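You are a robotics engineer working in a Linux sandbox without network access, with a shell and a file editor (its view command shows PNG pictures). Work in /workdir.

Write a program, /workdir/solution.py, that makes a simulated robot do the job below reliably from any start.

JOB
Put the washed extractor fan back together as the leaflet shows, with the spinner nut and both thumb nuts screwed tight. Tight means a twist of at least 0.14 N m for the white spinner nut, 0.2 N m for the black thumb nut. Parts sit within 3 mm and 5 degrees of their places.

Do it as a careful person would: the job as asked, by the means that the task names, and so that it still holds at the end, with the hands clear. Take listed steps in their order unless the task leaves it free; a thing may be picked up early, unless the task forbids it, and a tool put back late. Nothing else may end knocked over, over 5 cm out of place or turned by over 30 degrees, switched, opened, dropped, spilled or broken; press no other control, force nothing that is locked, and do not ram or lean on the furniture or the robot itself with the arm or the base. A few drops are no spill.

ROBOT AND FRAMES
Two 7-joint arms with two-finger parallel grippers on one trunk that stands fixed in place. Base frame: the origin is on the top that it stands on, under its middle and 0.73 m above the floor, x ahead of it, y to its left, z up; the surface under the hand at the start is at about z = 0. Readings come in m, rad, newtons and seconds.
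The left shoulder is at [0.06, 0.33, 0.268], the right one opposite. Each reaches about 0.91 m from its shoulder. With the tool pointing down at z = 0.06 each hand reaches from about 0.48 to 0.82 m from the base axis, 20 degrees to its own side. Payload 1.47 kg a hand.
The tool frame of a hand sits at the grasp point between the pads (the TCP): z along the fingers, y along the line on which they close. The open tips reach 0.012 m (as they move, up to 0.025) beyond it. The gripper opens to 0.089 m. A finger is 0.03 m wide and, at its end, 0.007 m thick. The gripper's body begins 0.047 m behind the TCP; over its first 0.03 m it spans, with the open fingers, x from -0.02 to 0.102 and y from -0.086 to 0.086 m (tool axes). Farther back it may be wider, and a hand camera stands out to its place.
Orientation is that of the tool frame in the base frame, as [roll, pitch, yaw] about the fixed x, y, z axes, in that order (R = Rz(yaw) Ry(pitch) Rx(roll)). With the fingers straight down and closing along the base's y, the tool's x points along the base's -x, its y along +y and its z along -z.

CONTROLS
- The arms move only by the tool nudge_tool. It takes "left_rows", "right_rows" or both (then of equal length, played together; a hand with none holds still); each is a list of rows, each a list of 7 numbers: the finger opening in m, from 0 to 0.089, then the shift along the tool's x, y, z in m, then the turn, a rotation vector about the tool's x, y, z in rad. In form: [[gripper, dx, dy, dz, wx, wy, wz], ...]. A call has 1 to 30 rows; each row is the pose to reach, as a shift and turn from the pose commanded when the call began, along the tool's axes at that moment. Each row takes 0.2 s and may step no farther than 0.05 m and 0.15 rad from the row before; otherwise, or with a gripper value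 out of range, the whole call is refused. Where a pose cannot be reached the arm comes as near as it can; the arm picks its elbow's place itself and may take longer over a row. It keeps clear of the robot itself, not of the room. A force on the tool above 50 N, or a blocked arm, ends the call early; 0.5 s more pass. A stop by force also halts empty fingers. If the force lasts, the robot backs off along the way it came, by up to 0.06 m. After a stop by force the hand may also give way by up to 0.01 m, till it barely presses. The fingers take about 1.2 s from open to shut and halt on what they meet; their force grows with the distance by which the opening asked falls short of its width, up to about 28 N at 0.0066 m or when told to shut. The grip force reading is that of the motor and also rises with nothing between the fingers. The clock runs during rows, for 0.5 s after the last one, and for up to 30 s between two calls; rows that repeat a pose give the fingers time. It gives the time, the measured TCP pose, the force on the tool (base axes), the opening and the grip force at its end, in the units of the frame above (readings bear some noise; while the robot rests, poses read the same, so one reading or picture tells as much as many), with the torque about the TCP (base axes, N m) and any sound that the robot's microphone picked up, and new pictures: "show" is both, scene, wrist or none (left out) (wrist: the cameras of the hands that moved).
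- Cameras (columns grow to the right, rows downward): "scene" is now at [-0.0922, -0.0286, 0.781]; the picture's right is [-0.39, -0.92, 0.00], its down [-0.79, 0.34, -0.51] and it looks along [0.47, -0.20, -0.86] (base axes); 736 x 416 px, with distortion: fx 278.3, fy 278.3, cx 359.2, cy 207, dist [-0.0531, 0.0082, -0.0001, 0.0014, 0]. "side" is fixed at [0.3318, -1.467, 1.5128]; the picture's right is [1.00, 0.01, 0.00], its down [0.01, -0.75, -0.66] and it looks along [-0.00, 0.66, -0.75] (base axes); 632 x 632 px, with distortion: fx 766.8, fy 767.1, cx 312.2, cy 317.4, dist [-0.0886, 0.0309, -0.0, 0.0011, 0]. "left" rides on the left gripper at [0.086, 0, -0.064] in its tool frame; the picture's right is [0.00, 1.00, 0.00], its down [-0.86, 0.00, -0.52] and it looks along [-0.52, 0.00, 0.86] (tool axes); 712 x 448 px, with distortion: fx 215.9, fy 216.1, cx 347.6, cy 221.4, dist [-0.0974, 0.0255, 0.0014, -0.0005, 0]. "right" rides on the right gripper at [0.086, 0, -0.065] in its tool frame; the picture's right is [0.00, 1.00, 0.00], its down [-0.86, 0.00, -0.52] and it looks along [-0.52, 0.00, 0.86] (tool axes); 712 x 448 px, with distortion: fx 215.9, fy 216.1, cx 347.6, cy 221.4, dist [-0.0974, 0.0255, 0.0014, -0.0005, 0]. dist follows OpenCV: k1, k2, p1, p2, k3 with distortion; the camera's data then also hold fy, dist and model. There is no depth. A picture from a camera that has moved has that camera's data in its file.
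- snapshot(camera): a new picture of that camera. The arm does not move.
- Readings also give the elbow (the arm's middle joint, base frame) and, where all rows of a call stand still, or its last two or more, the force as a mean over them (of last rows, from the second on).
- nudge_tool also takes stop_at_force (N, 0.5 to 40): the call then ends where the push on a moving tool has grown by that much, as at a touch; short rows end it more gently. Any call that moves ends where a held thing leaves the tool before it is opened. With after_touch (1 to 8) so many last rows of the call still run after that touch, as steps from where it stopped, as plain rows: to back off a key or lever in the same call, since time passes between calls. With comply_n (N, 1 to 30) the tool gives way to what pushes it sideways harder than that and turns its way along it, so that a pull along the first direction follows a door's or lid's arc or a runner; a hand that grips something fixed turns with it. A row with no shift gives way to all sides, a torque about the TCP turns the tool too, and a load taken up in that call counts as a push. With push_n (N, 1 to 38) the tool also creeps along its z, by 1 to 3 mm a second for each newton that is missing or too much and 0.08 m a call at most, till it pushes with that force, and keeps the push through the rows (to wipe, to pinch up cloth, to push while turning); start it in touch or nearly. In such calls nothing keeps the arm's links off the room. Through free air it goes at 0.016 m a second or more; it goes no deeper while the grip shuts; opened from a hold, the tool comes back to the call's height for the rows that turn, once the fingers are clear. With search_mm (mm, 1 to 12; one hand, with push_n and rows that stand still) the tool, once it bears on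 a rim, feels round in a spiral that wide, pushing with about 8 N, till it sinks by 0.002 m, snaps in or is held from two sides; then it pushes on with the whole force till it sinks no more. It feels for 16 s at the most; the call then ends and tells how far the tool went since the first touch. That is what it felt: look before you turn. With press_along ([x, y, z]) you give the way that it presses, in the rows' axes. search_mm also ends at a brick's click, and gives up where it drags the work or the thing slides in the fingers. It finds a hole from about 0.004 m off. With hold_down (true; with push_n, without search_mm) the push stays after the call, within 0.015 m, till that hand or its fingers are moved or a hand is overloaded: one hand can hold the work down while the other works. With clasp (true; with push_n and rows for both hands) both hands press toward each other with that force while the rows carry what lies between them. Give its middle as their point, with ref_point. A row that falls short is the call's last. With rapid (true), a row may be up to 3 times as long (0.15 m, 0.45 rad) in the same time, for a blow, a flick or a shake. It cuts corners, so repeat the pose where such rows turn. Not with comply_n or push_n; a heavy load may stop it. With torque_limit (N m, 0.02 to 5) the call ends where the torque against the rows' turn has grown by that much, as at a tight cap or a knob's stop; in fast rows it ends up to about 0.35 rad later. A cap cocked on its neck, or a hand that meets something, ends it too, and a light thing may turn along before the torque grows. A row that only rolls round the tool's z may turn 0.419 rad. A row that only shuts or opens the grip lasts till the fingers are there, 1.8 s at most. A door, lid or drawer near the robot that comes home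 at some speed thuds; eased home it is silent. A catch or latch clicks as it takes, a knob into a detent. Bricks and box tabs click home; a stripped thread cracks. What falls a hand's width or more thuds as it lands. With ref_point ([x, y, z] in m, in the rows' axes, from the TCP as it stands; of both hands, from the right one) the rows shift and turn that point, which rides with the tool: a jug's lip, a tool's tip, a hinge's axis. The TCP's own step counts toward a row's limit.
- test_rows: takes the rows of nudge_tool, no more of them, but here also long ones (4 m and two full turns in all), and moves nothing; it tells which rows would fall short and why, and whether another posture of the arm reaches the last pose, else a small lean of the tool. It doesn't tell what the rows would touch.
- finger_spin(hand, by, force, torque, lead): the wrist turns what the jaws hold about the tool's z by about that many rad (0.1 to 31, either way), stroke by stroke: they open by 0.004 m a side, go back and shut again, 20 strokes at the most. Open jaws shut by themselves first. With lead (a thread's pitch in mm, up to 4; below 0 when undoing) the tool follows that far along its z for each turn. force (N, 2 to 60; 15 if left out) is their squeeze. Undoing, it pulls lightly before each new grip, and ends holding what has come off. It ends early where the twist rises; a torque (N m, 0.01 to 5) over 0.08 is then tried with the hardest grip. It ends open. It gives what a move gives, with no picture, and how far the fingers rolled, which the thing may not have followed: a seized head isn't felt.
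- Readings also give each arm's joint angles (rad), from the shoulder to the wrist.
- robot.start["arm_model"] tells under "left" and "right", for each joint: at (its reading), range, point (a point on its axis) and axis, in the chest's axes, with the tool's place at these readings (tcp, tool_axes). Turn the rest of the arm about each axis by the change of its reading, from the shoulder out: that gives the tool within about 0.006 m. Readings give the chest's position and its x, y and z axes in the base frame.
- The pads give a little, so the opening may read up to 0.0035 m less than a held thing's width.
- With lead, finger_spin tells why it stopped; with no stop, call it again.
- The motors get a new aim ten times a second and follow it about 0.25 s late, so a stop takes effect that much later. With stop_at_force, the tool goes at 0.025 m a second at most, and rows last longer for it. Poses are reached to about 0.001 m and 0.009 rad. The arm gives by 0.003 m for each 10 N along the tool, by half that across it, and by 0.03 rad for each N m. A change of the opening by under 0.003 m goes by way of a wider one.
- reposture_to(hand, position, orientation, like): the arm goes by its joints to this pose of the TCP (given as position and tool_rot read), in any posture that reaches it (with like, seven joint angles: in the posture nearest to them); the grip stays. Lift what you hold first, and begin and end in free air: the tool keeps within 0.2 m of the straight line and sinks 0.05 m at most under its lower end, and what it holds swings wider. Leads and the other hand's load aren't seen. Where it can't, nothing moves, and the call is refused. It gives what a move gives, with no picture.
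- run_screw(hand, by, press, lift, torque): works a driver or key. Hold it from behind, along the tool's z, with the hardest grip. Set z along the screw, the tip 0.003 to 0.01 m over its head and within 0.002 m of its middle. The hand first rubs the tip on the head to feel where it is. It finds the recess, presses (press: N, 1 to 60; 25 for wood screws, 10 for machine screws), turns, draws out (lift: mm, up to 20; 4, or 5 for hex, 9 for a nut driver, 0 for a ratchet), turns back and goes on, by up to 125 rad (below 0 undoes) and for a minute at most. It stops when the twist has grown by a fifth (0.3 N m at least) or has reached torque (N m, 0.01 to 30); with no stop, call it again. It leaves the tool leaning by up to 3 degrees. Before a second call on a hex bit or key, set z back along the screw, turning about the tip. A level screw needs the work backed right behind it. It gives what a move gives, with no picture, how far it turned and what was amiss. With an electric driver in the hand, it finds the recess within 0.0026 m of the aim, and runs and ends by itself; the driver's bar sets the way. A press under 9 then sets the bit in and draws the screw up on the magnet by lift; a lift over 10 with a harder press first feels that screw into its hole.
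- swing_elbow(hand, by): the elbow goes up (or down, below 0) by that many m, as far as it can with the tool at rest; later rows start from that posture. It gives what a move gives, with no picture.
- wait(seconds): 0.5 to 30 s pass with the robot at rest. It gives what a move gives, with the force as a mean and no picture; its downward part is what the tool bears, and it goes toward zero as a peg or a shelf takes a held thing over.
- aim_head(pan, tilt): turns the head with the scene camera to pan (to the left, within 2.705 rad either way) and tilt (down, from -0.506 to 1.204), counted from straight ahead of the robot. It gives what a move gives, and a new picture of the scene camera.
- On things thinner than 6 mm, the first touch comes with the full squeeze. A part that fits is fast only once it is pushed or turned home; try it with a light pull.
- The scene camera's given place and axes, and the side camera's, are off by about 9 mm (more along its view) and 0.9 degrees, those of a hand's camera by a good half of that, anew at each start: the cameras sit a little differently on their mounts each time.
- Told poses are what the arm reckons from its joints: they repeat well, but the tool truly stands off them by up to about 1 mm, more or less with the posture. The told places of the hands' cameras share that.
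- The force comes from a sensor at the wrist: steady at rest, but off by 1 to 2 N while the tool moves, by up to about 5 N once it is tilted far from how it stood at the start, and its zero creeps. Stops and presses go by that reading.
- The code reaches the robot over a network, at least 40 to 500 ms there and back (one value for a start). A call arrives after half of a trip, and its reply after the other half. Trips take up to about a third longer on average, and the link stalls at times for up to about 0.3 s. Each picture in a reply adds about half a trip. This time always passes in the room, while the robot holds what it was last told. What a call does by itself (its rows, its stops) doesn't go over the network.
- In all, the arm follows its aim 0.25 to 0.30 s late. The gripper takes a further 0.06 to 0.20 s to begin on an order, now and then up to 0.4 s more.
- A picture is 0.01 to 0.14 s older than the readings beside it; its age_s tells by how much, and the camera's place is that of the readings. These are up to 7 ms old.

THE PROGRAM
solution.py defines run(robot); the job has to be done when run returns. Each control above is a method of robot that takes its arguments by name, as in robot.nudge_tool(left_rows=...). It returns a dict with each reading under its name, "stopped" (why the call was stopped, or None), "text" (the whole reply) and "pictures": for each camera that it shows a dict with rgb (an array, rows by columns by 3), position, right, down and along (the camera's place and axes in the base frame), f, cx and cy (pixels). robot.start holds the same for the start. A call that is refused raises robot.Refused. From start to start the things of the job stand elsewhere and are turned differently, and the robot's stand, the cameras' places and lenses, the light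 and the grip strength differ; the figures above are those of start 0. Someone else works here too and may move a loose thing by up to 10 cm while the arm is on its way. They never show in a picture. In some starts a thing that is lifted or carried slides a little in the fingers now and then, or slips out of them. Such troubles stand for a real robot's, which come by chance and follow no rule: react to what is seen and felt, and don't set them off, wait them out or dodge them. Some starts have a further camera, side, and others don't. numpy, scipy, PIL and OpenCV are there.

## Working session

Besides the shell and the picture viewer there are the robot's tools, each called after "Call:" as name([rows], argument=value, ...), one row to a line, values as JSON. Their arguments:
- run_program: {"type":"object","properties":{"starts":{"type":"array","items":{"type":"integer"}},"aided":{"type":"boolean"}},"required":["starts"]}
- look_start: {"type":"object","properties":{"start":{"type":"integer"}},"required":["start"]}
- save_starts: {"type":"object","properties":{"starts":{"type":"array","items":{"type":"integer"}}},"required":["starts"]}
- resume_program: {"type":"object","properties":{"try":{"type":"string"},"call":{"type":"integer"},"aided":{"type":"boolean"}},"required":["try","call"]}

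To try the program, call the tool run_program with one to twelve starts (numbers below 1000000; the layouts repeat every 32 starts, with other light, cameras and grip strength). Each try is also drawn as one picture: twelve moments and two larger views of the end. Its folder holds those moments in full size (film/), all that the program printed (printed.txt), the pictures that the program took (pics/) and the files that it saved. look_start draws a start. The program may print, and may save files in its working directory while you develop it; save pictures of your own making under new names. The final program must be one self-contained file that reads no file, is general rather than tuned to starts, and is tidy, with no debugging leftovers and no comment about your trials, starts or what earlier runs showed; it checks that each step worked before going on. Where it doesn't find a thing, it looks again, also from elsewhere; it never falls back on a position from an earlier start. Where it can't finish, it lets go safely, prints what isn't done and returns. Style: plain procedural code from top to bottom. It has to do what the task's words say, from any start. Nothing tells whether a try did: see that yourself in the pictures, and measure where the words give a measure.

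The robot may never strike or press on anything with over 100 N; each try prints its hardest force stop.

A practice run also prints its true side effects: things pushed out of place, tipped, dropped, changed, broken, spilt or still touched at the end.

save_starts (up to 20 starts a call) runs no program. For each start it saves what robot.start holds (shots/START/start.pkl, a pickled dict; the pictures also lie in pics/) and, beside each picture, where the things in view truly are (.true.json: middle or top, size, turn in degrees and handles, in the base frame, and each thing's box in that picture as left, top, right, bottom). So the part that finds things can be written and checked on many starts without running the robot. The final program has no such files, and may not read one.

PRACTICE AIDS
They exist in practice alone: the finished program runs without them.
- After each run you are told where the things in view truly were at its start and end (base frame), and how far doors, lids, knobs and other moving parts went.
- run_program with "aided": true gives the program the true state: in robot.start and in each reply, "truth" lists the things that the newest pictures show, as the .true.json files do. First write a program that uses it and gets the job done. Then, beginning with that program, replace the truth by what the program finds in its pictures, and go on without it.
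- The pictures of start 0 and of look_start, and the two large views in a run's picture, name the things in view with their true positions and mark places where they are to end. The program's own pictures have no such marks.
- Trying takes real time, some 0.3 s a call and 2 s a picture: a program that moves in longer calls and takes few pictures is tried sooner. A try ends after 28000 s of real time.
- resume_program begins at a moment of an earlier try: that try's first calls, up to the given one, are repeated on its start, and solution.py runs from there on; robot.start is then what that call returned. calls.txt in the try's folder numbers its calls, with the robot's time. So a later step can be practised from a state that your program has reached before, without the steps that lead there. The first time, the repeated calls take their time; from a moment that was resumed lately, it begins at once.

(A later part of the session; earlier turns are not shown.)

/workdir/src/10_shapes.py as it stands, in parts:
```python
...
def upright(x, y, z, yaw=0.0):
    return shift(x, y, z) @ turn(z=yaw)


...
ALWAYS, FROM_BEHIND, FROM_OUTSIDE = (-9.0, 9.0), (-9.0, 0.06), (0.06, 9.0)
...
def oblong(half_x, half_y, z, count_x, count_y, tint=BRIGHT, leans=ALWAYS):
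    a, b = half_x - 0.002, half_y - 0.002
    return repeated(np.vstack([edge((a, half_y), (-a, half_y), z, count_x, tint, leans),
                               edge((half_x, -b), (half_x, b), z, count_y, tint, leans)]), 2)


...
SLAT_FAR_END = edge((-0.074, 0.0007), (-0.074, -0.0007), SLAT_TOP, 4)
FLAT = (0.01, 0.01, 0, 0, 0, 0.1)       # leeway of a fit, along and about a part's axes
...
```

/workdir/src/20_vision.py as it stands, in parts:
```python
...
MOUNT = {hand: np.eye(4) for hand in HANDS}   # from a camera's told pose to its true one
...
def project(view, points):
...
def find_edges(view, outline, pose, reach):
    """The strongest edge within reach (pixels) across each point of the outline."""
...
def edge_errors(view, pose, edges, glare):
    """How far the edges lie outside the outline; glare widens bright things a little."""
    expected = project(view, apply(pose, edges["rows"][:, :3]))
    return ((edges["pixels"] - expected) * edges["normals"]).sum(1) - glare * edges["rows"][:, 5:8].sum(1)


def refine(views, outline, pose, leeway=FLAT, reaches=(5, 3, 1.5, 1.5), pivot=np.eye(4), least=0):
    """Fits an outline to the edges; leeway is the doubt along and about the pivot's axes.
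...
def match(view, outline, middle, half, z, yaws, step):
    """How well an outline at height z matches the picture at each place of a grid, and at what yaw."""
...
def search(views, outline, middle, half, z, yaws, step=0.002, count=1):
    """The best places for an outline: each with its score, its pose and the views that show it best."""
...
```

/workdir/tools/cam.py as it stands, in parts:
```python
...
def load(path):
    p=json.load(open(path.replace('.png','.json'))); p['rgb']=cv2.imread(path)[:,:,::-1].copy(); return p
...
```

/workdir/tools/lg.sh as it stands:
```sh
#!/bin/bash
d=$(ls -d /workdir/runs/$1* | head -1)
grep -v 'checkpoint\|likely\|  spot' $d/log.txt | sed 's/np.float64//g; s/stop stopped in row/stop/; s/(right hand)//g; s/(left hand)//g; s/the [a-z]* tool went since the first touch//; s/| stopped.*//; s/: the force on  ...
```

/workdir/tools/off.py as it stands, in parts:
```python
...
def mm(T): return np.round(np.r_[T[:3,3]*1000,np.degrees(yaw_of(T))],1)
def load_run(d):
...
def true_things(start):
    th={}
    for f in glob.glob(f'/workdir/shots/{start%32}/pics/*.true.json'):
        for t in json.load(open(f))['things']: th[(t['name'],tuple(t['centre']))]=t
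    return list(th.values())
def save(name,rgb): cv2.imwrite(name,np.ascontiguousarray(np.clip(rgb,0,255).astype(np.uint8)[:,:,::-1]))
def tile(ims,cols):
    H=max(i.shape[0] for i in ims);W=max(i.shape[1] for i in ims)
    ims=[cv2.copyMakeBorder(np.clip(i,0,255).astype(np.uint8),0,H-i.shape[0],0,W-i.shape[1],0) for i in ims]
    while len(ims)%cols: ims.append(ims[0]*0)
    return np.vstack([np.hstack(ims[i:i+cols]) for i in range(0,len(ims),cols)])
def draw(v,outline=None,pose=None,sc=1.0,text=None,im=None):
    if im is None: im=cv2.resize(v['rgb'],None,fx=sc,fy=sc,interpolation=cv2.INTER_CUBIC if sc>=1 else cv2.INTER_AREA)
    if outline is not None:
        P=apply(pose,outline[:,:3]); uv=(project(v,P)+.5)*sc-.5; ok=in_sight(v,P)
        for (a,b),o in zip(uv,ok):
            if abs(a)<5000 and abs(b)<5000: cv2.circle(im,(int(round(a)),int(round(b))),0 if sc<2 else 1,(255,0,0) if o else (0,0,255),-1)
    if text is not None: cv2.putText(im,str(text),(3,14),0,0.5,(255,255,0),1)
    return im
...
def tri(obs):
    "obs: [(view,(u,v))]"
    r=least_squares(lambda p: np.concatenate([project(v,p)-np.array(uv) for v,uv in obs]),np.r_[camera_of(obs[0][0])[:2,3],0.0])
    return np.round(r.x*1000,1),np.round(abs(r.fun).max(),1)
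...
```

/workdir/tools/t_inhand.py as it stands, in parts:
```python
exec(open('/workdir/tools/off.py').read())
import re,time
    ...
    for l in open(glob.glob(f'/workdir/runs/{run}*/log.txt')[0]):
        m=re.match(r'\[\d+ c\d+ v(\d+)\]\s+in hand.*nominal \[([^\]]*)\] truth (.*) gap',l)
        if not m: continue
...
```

View /workdir/v/a.png

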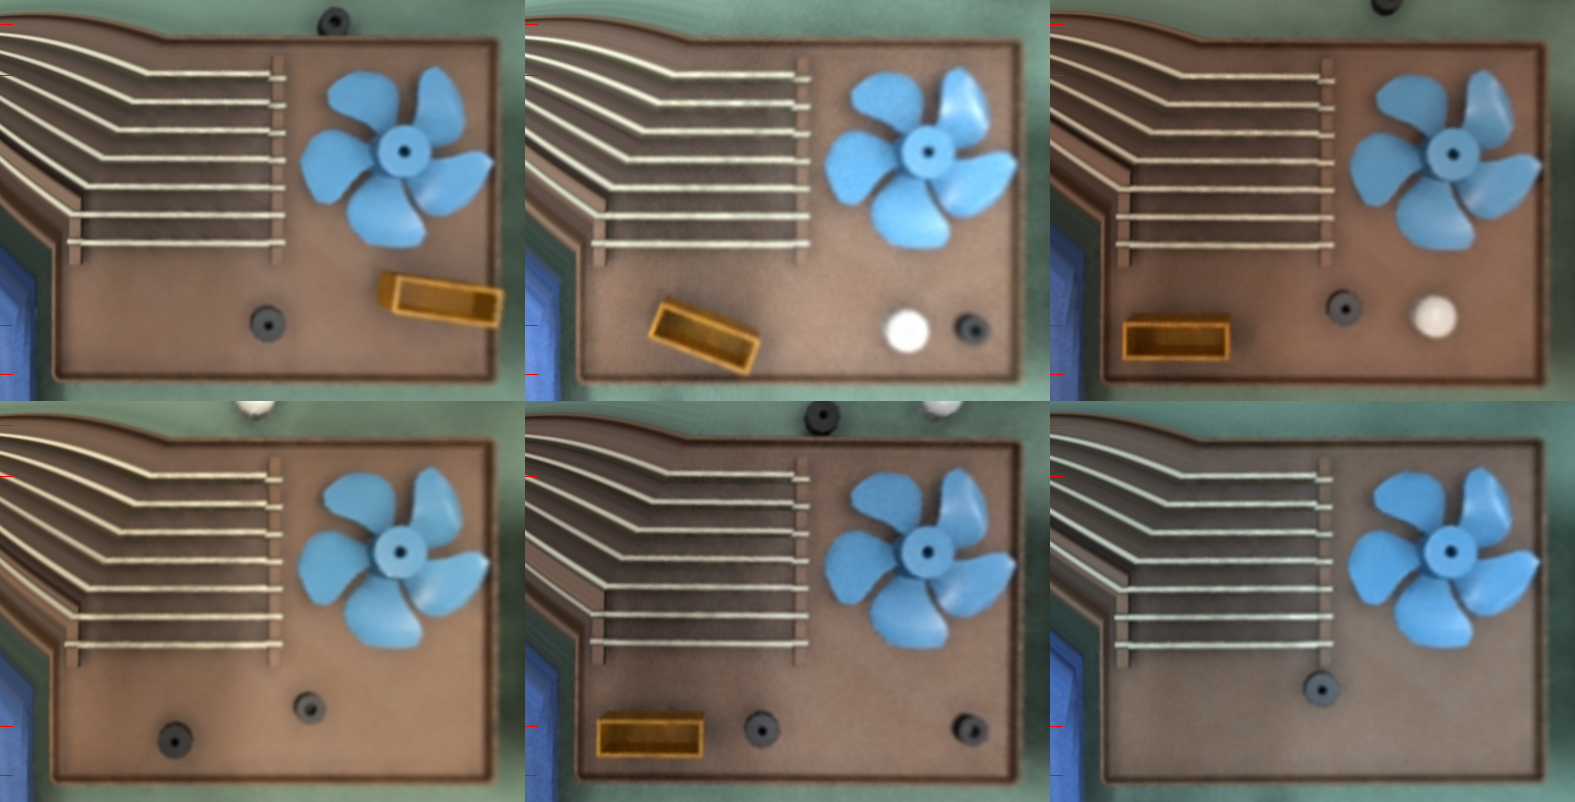

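```bash
cd /workdir && cat > /tmp/t1.py <<'E'
exec(open('/workdir/tools/off.py').read())
import time
V=load_run('028_start63')
print(tri([(V[13],(389,211)),(V[15],(292,634-448))]), tri([(V[13],(331,216)),(V[15],(349,597-448))]))
BROWN=(1.0,-1.0,0.0)
def tray(hx,hy): return np.vstack([oblong(hx,hy,.014,20,26,BROWN,FROM_BEHIND),oblong(hx,hy,0.0,20,26,BROWN,FROM_OUTSIDE)])
T=tray(.139,.179)
for r in sorted(glob.glob('/workdir/runs/028_*'))+['/workdir/runs/027_start12','/workdir/runs/026_start4']:
    V=load_run(os.path.basename(r)); 
    k=[i for i,v in enumerate(V) if v['tag']=='collar'][0]
    MOUNT['right']=V[k]['mount']; t=time.time()
    S=V[k-13:k-5]
    sc,pose,views=search(S,T[::2],(0.3,-0.35),(0.2,0.35),0.0,np.arange(-0.6,0.6,0.05),0.005)[0]
    t1=time.time()-t
    pose,sh=refine(views,T,pose,FLAT,(6,3,2,1.5))
    out=[]
    for v in views:
        e=find_edges(v,T,pose,2.5); er=edge_errors(v,pose,e,0); n=e['rows'][:,3:5]; z=e['rows'][:,2]
        out.append([round(float(np.median(er[m])),1) if m.sum()>3 else None for m in (abs(n[:,0])>.5,abs(n[:,1])>.5)])
    sl=[t for t in true_things(int(r.split('start')[1])) if 'slat' in t['name']]
    c=np.mean([t['centre'] for t in sl],0)
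    print(r[-7:],round(sc,2),mm(pose),round(sh,2),out,'rack rel',np.round((c-pose[:3,3])[:2]*1000,1),len(sl),round(t1,1))
for s in range(32):
    th=true_things(s); p=[t for t in th if 'panel' in t['name']][0]['centre']; fr=[t for t in th if 'frame' in t['name']][0]['centre']
    near=[(t['name'][6:12],np.round((np.array(t['centre'])-p)[:2]*1000).tolist()) for t in th if any(k in t['name'] for k in('nut','collar','trap','prop')) and t['centre'][1]>fr[1]+.05]
    if near: print(s,near)
E
python3 /tmp/t1.py
```

```text
(array([ 73.5, -26.4,  96.8]), np.float64(1.9)) (array([73.7, 21.6, 90.8]), np.float64(0.6))
start19 0.69 [ 309.4 -211.1    0.     0.1] 0.95 [[0.2, 0.0], [0.2, 0.3]] rack rel [-41.4 -78.9] 7 1.0
_start3 0.69 [ 308.  -510.8    0.    -0.1] 0.83 [[0.2, 0.5], [0.3, 0.3]] rack rel [-40.  -79.2] 7 1.0
start32 0.68 [ 307.7 -509.9    0.    -0.2] 0.74 [[0.2, 0.5], [0.5, 0.6]] rack rel [-39.7 -80.1] 7 1.0
start33 0.67 [ 357.7 -261.9    0.    -0.1] 0.7 [[0.4, 0.2], [0.4, -0.6]] rack rel [-39.7 -78.1] 7 0.9
start37 0.69 [ 309.5 -510.9    0.    -0.3] 0.67 [[0.5, 0.8], [0.5, 0.6]] rack rel [-41.5 -79.1] 7 1.0
start38 0.67 [ 307.3 -511.9    0.     0.1] 0.69 [[0.3, 0.3], [0.6, 0.5]] rack rel [-39.3 -78.1] 7 1.1
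start39 0.68 [ 357.1 -510.4    0.    -0.1] 0.72 [[-0.0, 0.7], [0.3, 0.3]] rack rel [-39.1 -79.6] 7 1.0
start40 0.68 [ 361.7 -261.7    0.    -0.3] 0.81 [[0.3, 0.4], [0.3, 0.1]] rack rel [-43.7 -78.3] 7 0.9
start46 0.68 [ 307.1 -511.6    0.    -0.4] 0.73 [[0.2, 0.6], [0.5, 0.6]] rack rel [-39.1 -78.4] 7 1.0
start55 0.67 [ 359.5 -260.1    0.    -0.2] 0.62 [[0.2, 0.5], [0.5, -0.6]] rack rel [-41.5 -79.9] 7 1.0
start58 0.67 [ 307.5 -511.9    0.     0.3] 0.81 [[0.2, 0.2], [0.3, 0.2]] rack rel [-39.5 -78.1] 7 1.0
start63 0.69 [ 306.9 -310.5    0.     0.2] 0.48 [[0.5, -0.0], [0.5, 1.4]] rack rel [-38.9 -79.5] 7 1.1
start12 0.68 [ 307.2 -510.5    0.     0. ] 0.71 [[0.2, 0.8], [0.3, 0.4]] rack rel [-39.2 -79.5] 7 1.0Traceback (most recent call last):
  File "/tmp/t1.py", line 10, in <module>
    k=[i for i,v in enumerate(V) if v['tag']=='collar'][0]
      ~~~~~~~~~~~~~~~~~~~~~~~~~~~~~~~~~~~~~~~~~~~~~~~~~^^^
IndexError: list index out of range
```

```bash
cd /workdir && sed -i "s/+\['\/workdir\/runs\/027_start12','\/workdir\/runs\/026_start4'\]//; s/^for r in sorted(glob.glob('\/workdir\/runs\/028_\*'))/for r in []/" /tmp/t1.py && python3 /tmp/t1.py | tail -n +2; cat > /tmp/t2.py <<'E'
import re,glob,numpy as np
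for d in sorted(glob.glob('/workdir/runs/028_*')):
    part='';out=[]; last=None
    for l in open(d+'/log.txt'):
        m=re.search(r'INSTALL (.*) \d',l)
        if m: part=m[1]
        m=re.search(r'frame right \[([^\]]*)\] \[([^\]]*)\]',l)
        if m: fr=m[1].split()[:2],m[2]
        if part!='slat': continue
        m=re.search(r'hover \[([^\]]*)\] ([\d.]+) truth (.*)',l)
        if m:
            n=np.array(m[1].split(),float); T=eval(m[3])[0]; last=(n,T)
        m=re.search(r'(shut|beside the slat) \[([^\]]*)\]',l)
        if m and last:
            t=np.array(m[2].split(),float); n,T=last
            out.append(f"{T[0][0]}:{n[0]-T[0][0]:+.1f}{t[0]-n[0]:+.1f}{'!' if m[1]!='shut' else ''}")
    print(d[-7:],' '.join(fr[1].split()),'|',' '.join(out[:10]))
E
python3 /tmp/t2.py
```

```text
start19 -2.7 -2.9 4.2 -0.4 -0.2 0.4 | 246:+0.8+0.3
_start3 -1.1 1.8 2.5 -0.1 -0.4 0.1 | 224:+0.9-0.5 246:+0.9-0.6 202:+0.8+0.2 334:+1.0-0.2 268:+1.2-0.6 290:+1.3-0.3 312:+1.3-0.7
start32 1.7 -2. 4.5 -0.3 0.6 0.3 | 293:+1.3-0.6 272:+0.6+0.0 228:+0.9+0.1 251:+0.9-0.3 206:-6.7-0.2! 206:-6.6+0.4! 206:-6.7+0.7! 206:-6.9+0.4! 206:-6.6+0.6! 207:-6.1+0.8!
start33 -0. 4.5 -8. -0.8 -0.1 0.1 | 340:-1.0+0.5 274:-1.3+0.0 295:-1.3+0.3 360:-0.7+0.2 250:-1.0-0.2 316:-1.3-0.3 381:-0.7-0.8
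start37 -0.5 -3.8 -5.3 -0.2 -0.6 0.3 | 224:+0.8+1.0! 246:+1.1-0.2 202:+1.1-0.3 225:+0.3-0.2 313:+0.6-0.1 291:+0.6-0.4 269:+0.6+0.0 335:+0.5-0.3
start38 6. 4.9 4.1 -0.1 -0.4 -0. | 202:-0.2-0.4 224:-0.4+0.1 290:-0.5-0.3 268:-0.8-0.6 311:+0.2+0.6 333:+0.2-0.1 245:-0.1-0.2
start39 2. -1. -4.4 0. -0. -0.3 | 340:-1.0+0.7 362:-1.1-0.4 383:-1.1+0.3 295:-1.4+0.3 316:-0.6-0.5 272:-1.1+0.3 249:-0.5-0.6
start40 2.9 -3.5 4. 0. -0.3 0.5 | 252:+1.4-0.2 318:+1.6-0.3 274:+1.8+0.7! 274:+1.8+0.3 341:+1.4-0.3 297:+1.8+0.2 364:+1.1+0.4! 364:+1.2-0.4 386:+2.0-0.2
start46 -2.8 1.5 -2.7 -0.5 -0.2 0.4 | 290:-0.6-0.8 289:-0.7+0.1 267:-1.0+0.5 201:-0.9-0.4 222:-0.7-0.1 310:-0.6+0.2 244:-0.5-0.2 332:-1.0-0.6
start55 -1. 4.1 -2.8 -0.7 0.6 -0.2 | 319:+1.7+0.4! 319:+1.1+0.2 386:+1.3-0.8 298:+1.4-0.3 365:+1.1-0.5 255:+1.3+0.0! 255:+1.0+0.1! 255:+1.3+0.0 344:+1.3-0.1 279:+0.9-0.4
start58 -1.2 2.4 -8.4 -0. -0. 0.1 | 224:-0.3-0.6! 224:-0.5+0.2 201:+0.2-0.2 289:+0.1+0.1 311:-0.1-0.1 267:+0.0-0.1 333:-0.1-0.6 244:+0.1-0.8
start63 -5.5 4.3 -4.6 -0.4 0.6 -0.1 | 246:+0.3-1.1 289:+0.4-0.4 311:+0.3-0.7 267:+0.3+0.2 333:+0.3+0.3
```

```bash
cd /workdir && tools/lg.sh 028_start40 330 | awk '/^\[1[0-2][0-9][0-9] /' | grep -v "then\|track\|INSTALL" | head -24; echo; tools/lg.sh 028_start55 190 | awk '/^\[(89|9[0-6])[0-9] /' | grep -v "then" | head -22
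```

```text
[1006 c411 v99] choice 0.57 [468.3 -332.8 2. -119.5] [5. 0. -31.5 0. 0. 0.] of 441
[1010 c413 v100] hover [468.7 -331.3 -0.1 -119.5] 0.58 truth [([466,-334],[4,19],56.0,0)]
[1015 c416 v100] shut [464.9 -335.5 30.8 -119.5] F[-0.1 0.9 0.6] gap 26.9
[1024 c420 v101] in hand [1. 0.1 0. 0. -0. -0.] 0.61 True nominal [376.4 -48.4 132.7 45.9] truth [([378,-46],[136,151],222.0,0)] gap 0.0269
[1029 c423 v101] lowered 7.4 [383. -44.3 141.2 45.8] F[-0.2 1. 1.1] gap 26.9 stop 5 force
[1033 c424 v101] turned [380.5 -48. 110.7 -68.9] [382.1 -52.2 141.5 -68.9] F[0.3 1.6 1.4] gap 26.9
[1034 c425 v101] pulled [380.6 -47.4 114.5 -68.8] [382.3 -51.5 145.3 -68.8] F[-0.4 1.1 0.2] gap 26.9
[1034 c425 v101] TROUBLE the thumb nut has not caught its thread [382.3 -51.5 145.3 -68.8] F[-0.4 1.1 0.2] gap 26.9
[1041 c429 v102] set down [469.1 -331.5 -0.2 -119.5] [467.1 -335.4 30.6 -119.5] F[0.2 0.7 1.1] gap 26.9 stop 7 force
[1050 c434 v103] choice 0.18 [469.7 -332.8 2. 0.1] [0. 0. -31.5 0. 0. 0.] of 441
[1056 c436 v104] hover [469.7 -333.1 3.2 0.1] 0.74 truth [([468,-333],[4,19],56.0,0)]
[1062 c439 v104] shut [470.1 -333.6 34.9 0.3] F[0.1 0.8 0.3] gap 26.2
[1066 c442 v105] in hand [0.2 0.7 -0. 0. 0. -0.] 0.6 True nominal [380.2 -47.5 131.7 45.7] truth [([378,-49],[131,146],102.0,0)] gap 0.0262
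[1070 c444 v105] lowered 10.8 [380. -47.3 144.7 45.6] F[0.2 0.7 0.2] gap 26.2 stop 4 force
[1072 c445 v105] pushed 5.7 [379.9 -47.4 139.6 45.6] F[2.3 1.9 0.7] gap 25.9
[1076 c446 v105] turned [379.3 -49.9 108.5 -69.1] [380. -49. 139.4 -69.1] F[-1.8 0.2 -1.7] gap 25.3
[1077 c447 v105] pulled [378.3 -50. 108.5 -69.] [379.1 -49. 139.4 -69.] F[-8. -6.3 4.6] gap 25.3 stop 1 force
[1084 c453 v106] check [-0. 0. 5.4 0. 0. -0.] 0.33 truth [([378,-49],[108,123],-3.0,0)]
[1093 c458 v108] choice 0.11 [546.9 -263.6 2. -45.] [0. 0. -31.5 0. 0. 0.] of 462
[1098 c460 v109] hover [546.8 -262.9 -1.1 -45.] 0.71 truth [([378,-49],[108,123],-3.0,0)]
[1104 c463 v109] shut [547.4 -262.9 31.8 -44.9] F[-0.1 0.9 0.3] gap 25.0
[1110 c465 v109] go: out of reach [391.6 122.1 174.3 41.2] F[-0.1 1. 0.2] gap 25.0 [3.06,-1.056,-1.606,1.672,-1.061,1.485,0.841] right hand out of reach,approached as far as the arm can: row 17 (row 17: joint 1 at its end (1 is at the shoulder); short by 0.027 m and 0.07 rad)
[1112 c467 v109] TROUBLE the right hand was stopped on its way (out of reach) [393.3 121.5 202.9 40.6] F[0.2 1.3 0.] gap 25.0
[1120 c471 v110] set down [549.2 -262.4 0.1 -44.8] [548.9 -262.3 31.9 -44.8] F[-0.4 1.2 1.4] gap 25.0 stop 7 force

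[890 c373 v98] pushed 14.5 [337.2 149.2 144.5 0.1] F[-1.6 0.9 4.] gap 13.9
[906 c374 v98] searched 14.2 [336.4 151.4 143.8 -1.3] F[-2.6 -0.3 5.9] gap 13.9 : [-0.001,0.0023,-0.0006]
[908 c375 v98] pushed 14.2 [336.7 151.1 144.2 -0.5] F[0. -0.9 3.] gap 13.9
[925 c376 v98] searched 14.2 [338.1 152.7 144. -0.7] F[-2.5 1. 5.8] gap 13.9 : [0.0017,0.0018,-0.0003]
[925 c376 v98] TROUBLE the clamp bar does not go into its place [338.1 152.7 144. -0.7] F[-2.5 1. 5.8] gap 13.9
[926 c378 v99] INSTALL clamp bar 1
[930 c379 v99] go: out of reach [310.8 512.1 72.3 0.2] F[-0.3 0. -1.1] gap 13.9 [-0.061,-0.248,-0.618,2.763,-0.202,0.634,-0.49] 
[939 c383 v99] set down [357.1 509.3 11.4 -0.5] [314.5 511. 43.6 -0.4] F[-0.2 0. -0.8] gap 13.9 stop 7 force
[950 c388 v100] choice 0.03 [361.6 510.6 11.8 -0.2] [-47. 0. -31. 0. 0. 0.] of 2
[957 c391 v101] hover [361.6 510.2 11.1 -0.3] 0.97 truth [([363,510],[12,28],0.0,0)]
[962 c394 v101] shut [314.7 510.6 42.8 0.] F[-0.5 0. 0.5] gap 13.9
[968 c397 v102] in hand [-0.3 -1.3 0.5 -9.2 -0.3 0.] 0.69 True nominal [378.9 104.3 146.2 -0.6] truth [([380,105],[146,162],-1.0,0)] gap 0.0139
[968 c397 v102] track [378.9 50.4 0. -0.3] 0.72 290 truth [([358,50],[0,114],0.0,0)]
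```

```bash
cd /workdir && awk '/^## 46[4-9] |^46[4-9] /,/^## 470 /' runs/028_start40/calls_full.txt | grep -v "^left\|chest\|head pan\|moment\|ft_force\|grip_force\|finger_gap" | cut -c1-420 | head -40; grep -h "right_joint angles" runs/028_start40/calls_full.txt | awk 'NR%14==0' | cut -d: -f2 | tr -d '\n' | cut -c1-1800
```

```text
## 464 nudge_tool {'right_rows': '2 rows, last [ 0.      0.      0.     -0.0399  0.      0.      0.    ]'} 
 time_s: 1105.4
right_position: [0.5475, -0.2633, 0.0716]
right_tool_rot: [3.14, 0.0, -0.784]
right_joint angles: [2.145, -0.801, -1.881, 2.075, -0.935, 1.016, 1.548]
right_elbow: [0.222, -0.4889, 0.46]
right joints allow a turn about the tool's z of: [1.92, -4.712]
## 465 nudge_tool {'right_rows': '18 rows, last [ 0.     -0.4073 -0.1717 -0.0922 -0.0013 -0.0007 -1.5761]'} 
 time_s: 1109.7
right_position: [0.3916, 0.1221, 0.1743]
right_tool_rot: [-3.138, -0.004, 0.719]
right_joint angles: [3.06, -1.056, -1.606, 1.672, -1.061, 1.485, 0.841]
right_elbow: [0.3201, -0.2992, 0.4099]
right hand out of reach, approached as far as the arm can: row 17 (row 17: joint 1 at its end (1 is at the shoulder); short by 0.027 m and 0.07 rad)
right joints allow a turn about the tool's z of: [2.094, -3.84]
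## 466 nudge_tool {'right_rows': '4 rows, last [ 0.     -0.     -0.     -0.0757  0.     -0.     -0.    ]'} 
 time_s: 1110.9
right_position: [0.3945, 0.1208, 0.2032]
right_tool_rot: [-3.136, -0.005, 0.709]
right_joint angles: [3.061, -0.956, -1.632, 1.634, -0.958, 1.478, 0.799]
right_elbow: [0.305, -0.297, 0.4341]
right hand out of reach, approached as far as the arm can: row 2 (row 2: joint 1 at its end (1 is at the shoulder); short by 0.009 m and 0.0 rad)
right joints allow a turn about the tool's z of: [2.269, -3.84]
466 reposture_to REFUSED it found no way there; nothing moved {'hand': 'right', 'position': [0.38063913360755397, 0.14617289310089265, 0.25], 'like': [0.9781693341702726, -0.2, 0.0, 2.2, 0.0, 1.0, 0.1868991579710051], 'orientation': [3.141592653589793, 0.0019988299151132427, 0.7912701761992675]}
## 467 nudge_tool {'right_rows': '3 rows, last [ 0.      0.0056 -0.028   0.0396 -0.0055 -0.0072 -0.0823]'} 
 time_s: 1112.2
right_position: [0.3933, 0.1215, 0.2029]
right_tool_rot: [-3.138, -0.005, 0.709]
right_joint angles: [3.063, -1.002, -1.593, 1.63, -1.004, 1.513, 0.82]
right_elbow: [0.3111, -0.2968, 0.425]
right hand out of reach, approached as far as the arm can: row 1 (row 1: joint 1 at its end (1 is at the shoulder); short by 0.019 m and 0.035 rad)
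right joints allow a turn about the tool's z of: [2.269, -3.84]
## 468 nudge_tool {'right_rows': '1 rows, last [0. 0. 0. 0. 0. 0. 0.]'} 
 time_s: 1113.3
right_position: [0.3935, 0.1214, 0.2027]
right_tool_rot: [-3.138, -0.003, 0.709]
right_mean force: [0.39, 1.03, 0.04]
right_joint angles: [3.063, -1.002, -1.593, 1.63, -1.004, 1.513, 0.82]
right_elbow: [0.3111, -0.2968, 0.425]
right joints allow a turn about the tool's z of: [2.269, -3.84]
 [-0.206, 0.19, 1.115, 2.171, -0.22, 0.897, 1.337] [-1.417, -0.382, 2.255, 2.108, 0.401, 0.824, 0.599] [-1.515, 0.143, 1.976, 2.578, -0.22, 0.632, 2.21] [-1.187, 0.922, 1.798, 2.894, -0.728, 0.983, 1.477] [0.216, 0.325, 0.684, 2.094, -0.291, 0.819, 2.278] [0.038, 0.361, -0.155, 2.03, 0.082, 0.759, 1.433] [-1.304, -0.403, -0.04, 2.285, -0.016, 1.257, 0.016] [-1.302, -0.403, -0.04, 2.285, -0.016, 1.257, 0.016] [-0.702, -1.051, 0.733, 2.798, 0.641, 1.314, 1.159] [1.559, 0.499, -0.892, 1.871, 0.457, 0.991, 2.033] [1.593, 0.475, -0.874, 1.946, 0.452, 0.93, 2.059] [1.669, 0.302, -0.909, 1.951, 0.279, 1.018, 2.211] [1.009, -0.642, -1.201, 2.834, -0.892, 0.799, 2.18] [1.559, 0.293, -0.728, 2.077, 0.258, 0.86, 2.244] [1.571, 0.237, -0.691, 2.131, 0.206, 0.838, 2.321] [0.993, -0.501, -1.131, 2.779, -0.723, 0.723, 2.073] [1.035, -0.363, -1.141, 2.719, -0.552, 0.651, 1.95] [0.361, -1.342, -0.925, 2.176, -0.983, 1.932, 0.934] [0.361, -1.34, -0.925, 2.178, -0.983, 1.93, 0.934] [0.36, -1.34, -0.925, 2.178, -0.981, 1.93, 0.932] [2.07, -0.148, -1.34, 2.332, -0.195, 0.852, 2.063] [2.342, -0.754, -1.463, 2.269, -0.846, 1.147, 0.559] [2.204, -0.857, -1.977, 2.077, -1.018, 0.955, 1.59] [2.136, -1.042, -1.848, 2.051, -1.178, 1.11, 1.663] [2.143, -1.025, -1.859, 2.054, -1.169, 1.096, 1.663] [2.136, -1.068, -1.831, 2.047, -1.206, 1.134, 1.422] [1.19, 0.45, -0.248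, 1.721, 0.122, 0.974, 2.112]
```

```bash
cd /workdir && grep -c "go: out of reach" runs/028_*/log.txt | tr '\n' ' ' | sed 's/runs.028_//g; s/.log.txt//g'; echo; grep -h "go: out of reach" runs/028_*/log.txt | sed 's/ F\[.*stop None//; s/  */ /g; s/hand out of reach, approached as far as the arm can//' | cut -c1-230 | head -14; for d in runs/028_*; do grep -A22 "reposture_to {" $d/calls_full.txt | grep "reposture_to\|time_s\|joint angles" | cut -c1-150 | head -4; done | head -24; python3 - <<'E'
import pickle
s=pickle.load(open('/workdir/shots/0/start.pkl','rb'))
for h in ('right','left'):
    m=s['arm_model'][h]; print(h,{k:(v if k!='joints' else None) for k,v in m.items()} if isinstance(m,dict) else m)
    for j in m.get('joints',[]): print(j)
E
```

```text
start19:0 start3:0 start32:0 start33:0 start37:0 start38:2 start39:0 start40:7 start46:0 start55:1 start58:0 start63:0 
[394 c113 v27] go: out of reach [ 181.8 -185.8 126.7 90. ] [0.578, -1.084, 0.353, 3.075, 0.34, 1.15, -0.969] 
[810 c343 v84] go: out of reach [ 152.7 -685.5 279.7 -75.5] [-0.867, -0.401, -0.382, 2.255, -0.152, 1.271, 0.141] 
[456 c141 v33] go: out of reach [ 300.2 -477.1 250.3 -24.1] [-0.225, -0.709, -0.26, 2.562, -0.173, 1.276, 0.045] 
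[994 c405 v98] go: out of reach [134.7 681.3 279.2 77.6] [-0.51, -0.552, -0.693, 2.274, -0.349, 1.323, 0.318] 
[1110 c465 v109] go: out of reach [391.6 122.1 174.3 41.2] [3.06, -1.056, -1.606, 1.672, -1.061, 1.485, 0.841] right : row 17 (row 17: joint 1 at its end (1 is at the shoulder); short by 0.027 m and 0.07 rad)
[1144 c483 v112] go: out of reach [395.1 119.2 174.8 40. ] [3.06, -1.038, -1.621, 1.667, -1.045, 1.484, 0.848] right : row 17 (row 17: joint 1 at its end (1 is at the shoulder); short by 0.031 m and 0.087 rad)
[1179 c501 v115] go: out of reach [394.8 120.8 174.1 40.1] [3.06, -1.049, -1.614, 1.667, -1.056, 1.485, 0.852] right : row 17 (row 17: joint 1 at its end (1 is at the shoulder); short by 0.03 m and 0.087 rad)
[1214 c519 v118] go: out of reach [394.1 121.2 174.3 41.2] [3.058, -1.091, -1.58, 1.667, -1.098, 1.515, 0.85] right : row 16 (row 16: joint 1 at its end (1 is at the shoulder); short by 0.029 m and 0.07 rad)
[1244 c534 v119] go: out of reach [381.1 147.2 171.6 -69.2] [1.182, 0.415, -0.244, 1.67, 0.119, 1.077, 2.108] 
[930 c379 v99] go: out of reach [310.8 512.1 72.3 0.2] [-0.061, -0.248, -0.618, 2.763, -0.202, 0.634, -0.49] 
## 115 reposture_to {'hand': 'right', 'position': [0.18278499998017148, -0.18302710892366755, 0.25], 'like': [0.8748242024756502, -0.2, 0.0, 2.2, 0.0,
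 time_s: 397.5
left_joint angles: [-0.796, -0.456, -0.466, 2.278, -0.208, 1.283, 0.19]
right_joint angles: [0.866, -1.08, 0.003, 2.747, 0.005, 1.473, -0.705]
## 143 reposture_to {'hand': 'right', 'position': [0.13884240735349493, -0.6812604088175973, 0.28], 'like': [-1.35, -0.2, 0.0, 2.2, 0.0, 1.0, -0.0], '
 time_s: 459.1
left_joint angles: [-0.867, -0.442, -0.403, 2.279, -0.182, 1.274, 0.169]
right_joint angles: [-1.306, -0.401, -0.04, 2.285, -0.014, 1.257, 0.014]
## 381 reposture_to {'hand': 'left', 'position': [0.3162186257714699, 0.518473499407848, 0.25], 'like': [-0.634218896556007, -0.2, 0.0, 2.2, 0.0, 1.0,
 time_s: 934.5
left_joint angles: [-0.663, -0.511, 0.009, 2.447, 0.035, 1.241, -0.674]
right_joint angles: [0.501, -1.501, -0.862, 2.152, -1.066, 2.1, 1.026]
right {'at': [-1.38632, -0.26896, -0.14102, 2.02214, -0.03962, 1.38422, 1.62403], 'range': [[-3.05433, 3.05433], [-2.02458, 2.05949], [-3.05433, 3.05433], [-0.05236, 3.15905], [-3.05433, 3.05433], [-1.65806, 3.10669], [-3.05433, 3.05433]], 'point': [[0.06, -0.33, 0.0], [0.06, -0.33, 0.0], [0.0457, -0.2534, 0.2825], [0.0476, -0.3041, 0.2963], [0.0641, -0.6546, 0.3095], [0.0641, -0.6546, 0.3095], [0.0682, -0.7306, 0.2127]], 'axis': [[0.0, 0.0, 1.0], [0.983, 0.1834, 0.0], [-0.0488, 0.2613, 0.964], [0.9981, 0.0484, 0.0374], [0.0544, -0.9815, -0.1837], [0.9985, 0.0557, -0.0016], [-0.0014, -0.002, -1.0]], 'slides': [False, False, False, False, False, False, False], 'tcp': [0.068, -0.7309, 0.0629], 'tool_axes': [[-1.0, -0.0025, 0.0015], [-0.0025, 1.0, -0.0019], [-0.0014, -0.002, -1.0]]}
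left {'at': [0.7929, 0.09128, 0.0761, 1.62647, -0.00698, 1.42401, -2.2719], 'range': [[-3.05433, 3.05433], [-2.02458, 2.05949], [-3.05433, 3.05433], [-0.05236, 3.15905], [-3.05433, 3.05433], [-1.65806, 3.10669], [-3.05433, 3.05433]], 'point': [[0.06, 0.33, 0.0], [0.06, 0.33, 0.0], [0.0788, 0.311, 0.2918], [0.1125, 0.271, 0.287], [0.3387, 0.0038, 0.3136], [0.3387, 0.0038, 0.3136], [0.3878, -0.0543, 0.2166]], 'axis': [[0.0, 0.0, -1.0], [0.7124, 0.7017, 0.0], [-0.064, 0.065, -0.9958], [0.7635, 0.6457, -0.0069], [-0.6381, 0.756, 0.1462], [0.7642, 0.645, -0.0001], [0.0, 0.0001, 1.0]], 'slides': [False, False, False, False, False, False, False], 'tcp': [0.3878, -0.0543, 0.0669], 'tool_axes': [[-1.0, 0.0, 0.0], [0.0, 1.0, -0.0001], [0.0, -0.0001, -1.0]]}
```

```bash
cd /workdir && ls runs/016_start3 runs/020_start3 | head -30; tail -4 runs/016_start3/log.txt | cut -c1-250; tail -4 runs/020_start3/log.txt | cut -c1-250; tools/lg.sh 028_start46 250 | awk '/^\[4[89][0-9] /' | head -8; python3 - <<'E'
import cv2,glob,numpy as np
ims=[]
for r in ('016_start3','020_start3'):
    f=sorted(glob.glob(f'/workdir/runs/{r}/film/*'))
    print(f[-3:])
    im=cv2.imread(f'/workdir/runs/{r}/film.png'); print(im.shape)
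    ims.append(im[-im.shape[0]//2+60:])
cv2.imwrite('/workdir/v/a.png',cv2.resize(np.vstack(ims),None,fx=.9,fy=.9))
E
```

```text
runs/016_start3:
calls.txt
calls_full.txt
ck_panel_done.pkl
ck_slats_seen.pkl
film
film.png
log.txt
pics
printed.txt
solution.py
views.pkl

runs/020_start3:
calls.txt
calls_full.txt
film
film.png
log.txt
pics
printed.txt
solution.py
[365 c120 v1] checkpoint slats_seen
[370 c123 v2] down stopped in row 4 (right hand): the force on the tool changed by as much as was asked; the commanded pose now lies on the row's line, as far along as the tool got [ 334.3 -587.3   40.6  -90.4] F[ 0.3 -0.3  1.2] M[0.02 0.02 0.01] gap
[372 c124 v2] shut [ 334.7 -587.3   40.3  -90.4] F[ 0.2 -0.2  0. ] M[0.03 0.   0.01] gap 3.8 grip 25.9 stop None
[373 c126 v3] up [ 334.4 -587.6   80.4  -90.4] F[ 0.  -0.1  0. ] M[0.02 0.   0.  ] gap 0.0 grip 7.8 stop None
[400 c139 v-1] lower [ 312.6 -589.4   35.3  -90.3] F[ 0.  -0.2 -0.1] M[0.05 0.   0.01] gap 10.1 grip 0.1 stop None
[405 c141 v-1] over [ 372.7 -198.6  134.4  -90.4] F[-0.1 -0.3 -0.3] M[ 0.06 -0.01  0.  ] gap 3.8 grip 25.1 stop None
[407 c142 v-1] lower [ 373.2 -199.3  120.6  -90.5] F[ 0.  -0.2  0.5] M[ 0.08 -0.02  0.  ] gap 3.8 grip 25.5 stop stopped in row 5 (right hand): the force on the tool changed
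[415 c146 v-1] lower [ 289.8 -590.    35.6  -90.5] F[ 0.   0.  -0.2] M[0.02 0.   0.01] gap 10.1 grip 0.1 stop None
[482 c181 v49] hover [289.4 -590.3 1.5 -90.5] 0.87 truth [([290,-590],[4,23],0.0,0)]
[486 c184 v49] shut [288.6 -590. 31.2 -90.3] F[0.2 0.3 0.2] gap 4.0
[488 c185 v49] TROUBLE the slat slipped out of the fingers [288.7 -589.9 71.4 -90.4] F[-0.2 0.3 0.] gap 0.0
[488 c187 v50] then [([201,-590],[4,23],0.0,0),([223,-590],[4,23],0.0,0),([245,-590],[4,23],0.0,0),([267,-590],[4,23],0.0,0),([289,-589],[4,23],0.0,0),([311,-590],[4,23],0.0,0),([333,-590],[4,23],0.0,0)]
[488 c187 v50] INSTALL slat 1
[498 c190 v51] choice 0.01 [288.6 -590.1 2.3 -90.8] [0. 0. -27.5 0. 0. 0.] of 2
['/workdir/runs/016_start3/film/09_368s.png', '/workdir/runs/016_start3/film/10_374s.png', '/workdir/runs/016_start3/film/11_374s.png']
(1000, 1280, 3)
['/workdir/runs/020_start3/film/09_419s.png', '/workdir/runs/020_start3/film/10_419s.png', '/workdir/runs/020_start3/film/11_419s.png']
(1000, 1280, 3)
```

View /workdir/v/a.png

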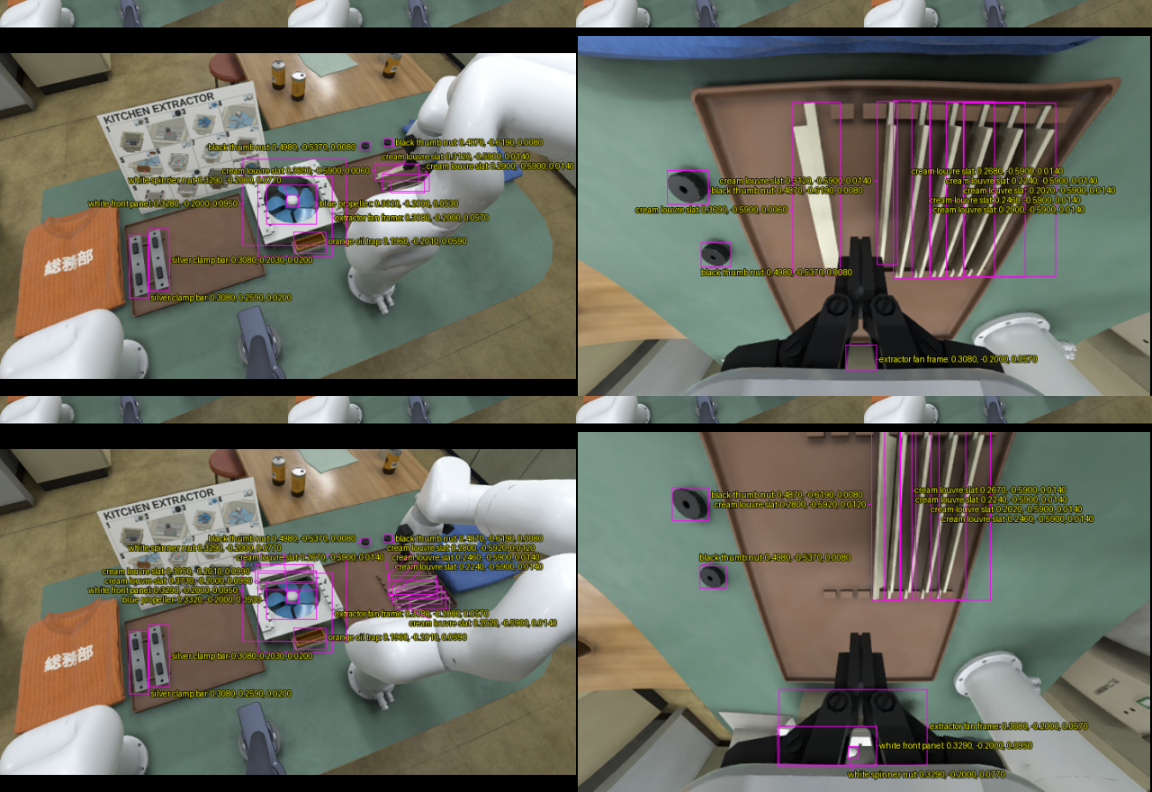

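```bash
cd /workdir && cat > /tmp/t1.py <<'E'
exec(open('/workdir/tools/off.py').read())
import re
ims=[]
for run,ids in (('38',(45,57)),('32',(82,88)),('40',(53,66,72)),('46',(79,)),('63',(62,)),('19',(54,)),('58',(52,)),('55',(58,)),('33',(47,)),('39',(59,))):
    V=load_run('028_start'+run)
    for l in open(glob.glob(f'/workdir/runs/028_start{run}/log.txt')[0]):
        m=re.match(r'\[\d+ c\d+ v(\d+)\]\s+in hand.*nominal \[([^\]]*)\] truth (.*) gap',l)
        if not m or int(m[1]) not in ids: continue
        v=V[int(m[1])]; MOUNT[v['hand']]=v['mount']
        n=np.array(m[2].split(),float); P=upright(*n[:3]/1000,np.radians(n[3]))
        im=draw(dict(v,gap=.012),SLAT_FAR_END,P,sc=3,)
        c=int(project(v,P[:3,3])[0]*3)
        im=im[:, c-55:c+55].copy(); cv2.putText(im,f'{run}/{m[1]}',(3,14),0,0.5,(255,255,0),1); ims.append(im[:1300])
save('/workdir/v/a.png',tile(ims,14))
E
python3 /tmp/t1.py; cat > /tmp/t2.py <<'E'
import re,glob,numpy as np,collections
R=collections.defaultdict(list)
for d in sorted(glob.glob('/workdir/runs/028_*')):
    for l in open(d+'/log.txt'):
        m=re.search(r'INSTALL (.*) \d',l)
        if m: part=m[1]
        m=re.search(r'check \[([^\]]*)\] ([\d.]+)',l)
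        if m: R[part].append(np.r_[np.array(m[1].split(),float),float(m[2])])
np.set_printoptions(suppress=True,linewidth=200,precision=2)
for p,r in R.items():
    r=np.array(r); print(p,len(r),'min',r.min(0),'max',r.max(0),'z sd',r[:,2].std().round(1), 'share pct',np.percentile(r[:,6],[10,50]))
E
python3 /tmp/t2.py
```

```text
collar 10 min [ 0.    0.   -1.2   0.    0.    0.    0.36] max [0.   0.   1.3  0.   0.   0.   0.64] z sd 0.7 share pct [0.41 0.53]
propeller 12 min [  0.     0.   -11.4    0.     0.     0.     0.17] max [0.   0.   0.   0.   0.   0.   0.65] z sd 2.9 share pct [0.36 0.56]
spinner nut 12 min [ 0.    0.   -0.5   0.    0.   -0.    0.41] max [ 0.    0.    1.    0.    0.   -0.    0.93] z sd 0.4 share pct [0.5  0.67]
oil trap 12 min [-2.1  -0.3  -1.2  -0.8  -1.1  -0.1   0.69] max [ 1.   -0.    1.3   1.4   3.    0.7   0.85] z sd 0.7 share pct [0.73 0.8 ]
panel 12 min [-0.8  -0.6   0.   -0.1   0.1  -0.3   0.78] max [0.9  0.8  0.7  0.1  0.3  0.4  0.86] z sd 0.2 share pct [0.82 0.84]
slat 72 min [-1.1  -1.   -2.5   0.   -3.3  -0.6   0.63] max [0.7 0.4 1.7 0.  1.  1.2 1. ] z sd 0.8 share pct [0.81 0.93]
clamp bar 24 min [-0.9  -1.   -2.   -1.8  -0.4  -0.8   0.64] max [1.3  1.5  2.2  1.8  3.7  0.5  0.85] z sd 1.2 share pct [0.65 0.71]
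thumb nut 23 min [0.   0.   3.7  0.   0.   0.   0.19] max [0.   0.   6.7  0.   0.   0.   0.72] z sd 0.7 share pct [0.33 0.44]
```

View /workdir/v/a.png

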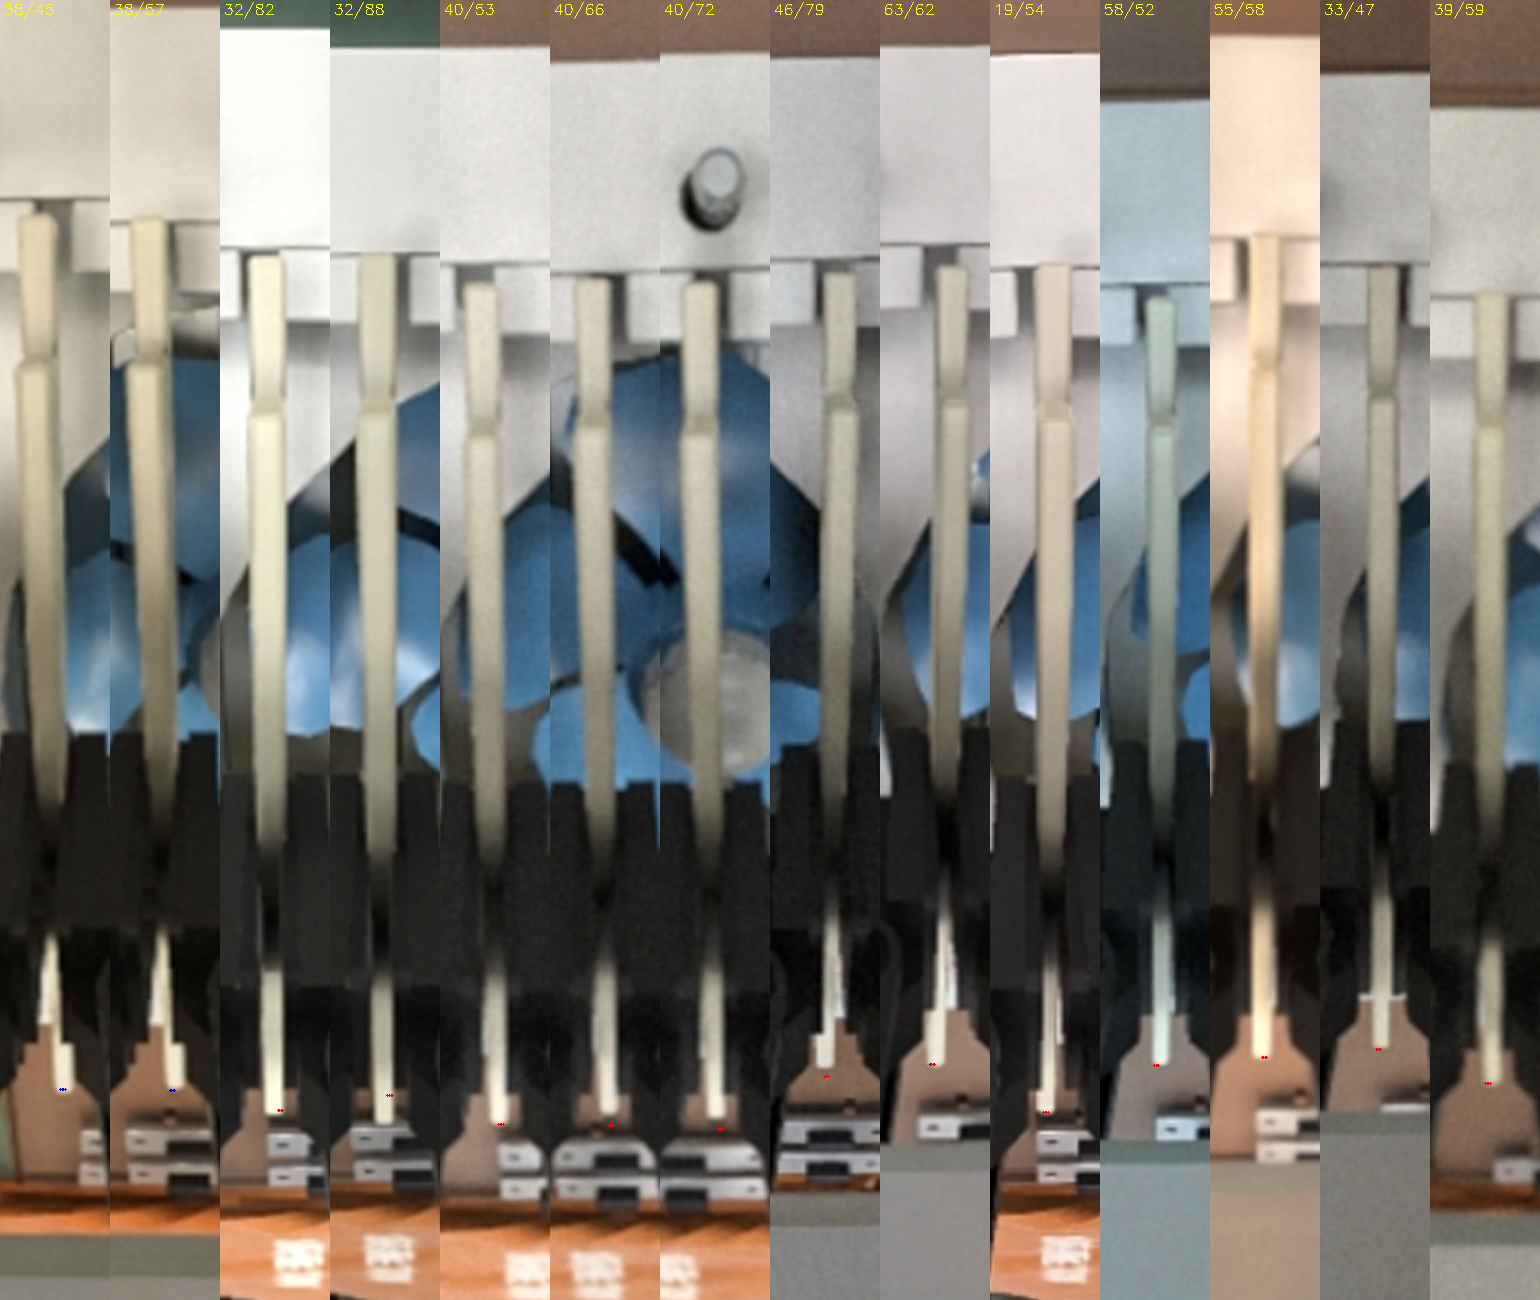

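```bash
cd /workdir && grep -h spun runs/028_*/log.txt runs/027_start12/log.txt | sed 's/.*grip [0-9.]* stop//' | cut -c1-330 | head -8; for d in runs/028_* runs/027_start12; do grep -h spun $d/log.txt | grep -o "rolled [-0-9.]* rad\|by [-0-9.]* rad" | tr '\n' ' '; echo; done; grep -A3 "thumb nut 0" runs/027_start12/log.txt | head -0; grep "check \[" runs/027_start12/log.txt | tail -2 | cut -c1-150
```

```text
 None fingers rolled: 16.057 | strokes: 6
 None fingers rolled: 12.444 | strokes: 7
 the twist at the wrist rose to the torque asked for fingers rolled: 4.869 | strokes: 4 | stopped: the twist at the wrist rose to the torque asked for
 the twist at the wrist rose to the torque asked for fingers rolled: 0.035 | strokes: 2 | stopped: the twist at the wrist rose to the torque asked for
 None fingers rolled: 17.628 | strokes: 7
 None fingers rolled: 15.708 | strokes: 6
 the twist at the wrist rose to the torque asked for fingers rolled: 2.304 | strokes: 3 | stopped: the twist at the wrist rose to the torque asked for
 the twist at the wrist rose to the torque asked for fingers rolled: 0.017 | strokes: 2 | stopped: the twist at the wrist rose to the torque asked for













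[1130 c430 v115]   check [ 5.5 -0.9 -7.8  0.   0.   0. ] 0.56 truth [([328, -298], [102, 117], 240.0, 0)]
[1336 c456 v119]   check [ 0.2  1.  -2.9  0.   0.   0. ] 0.58 truth [([328, -298], [102, 117], 241.0, 0)]
```

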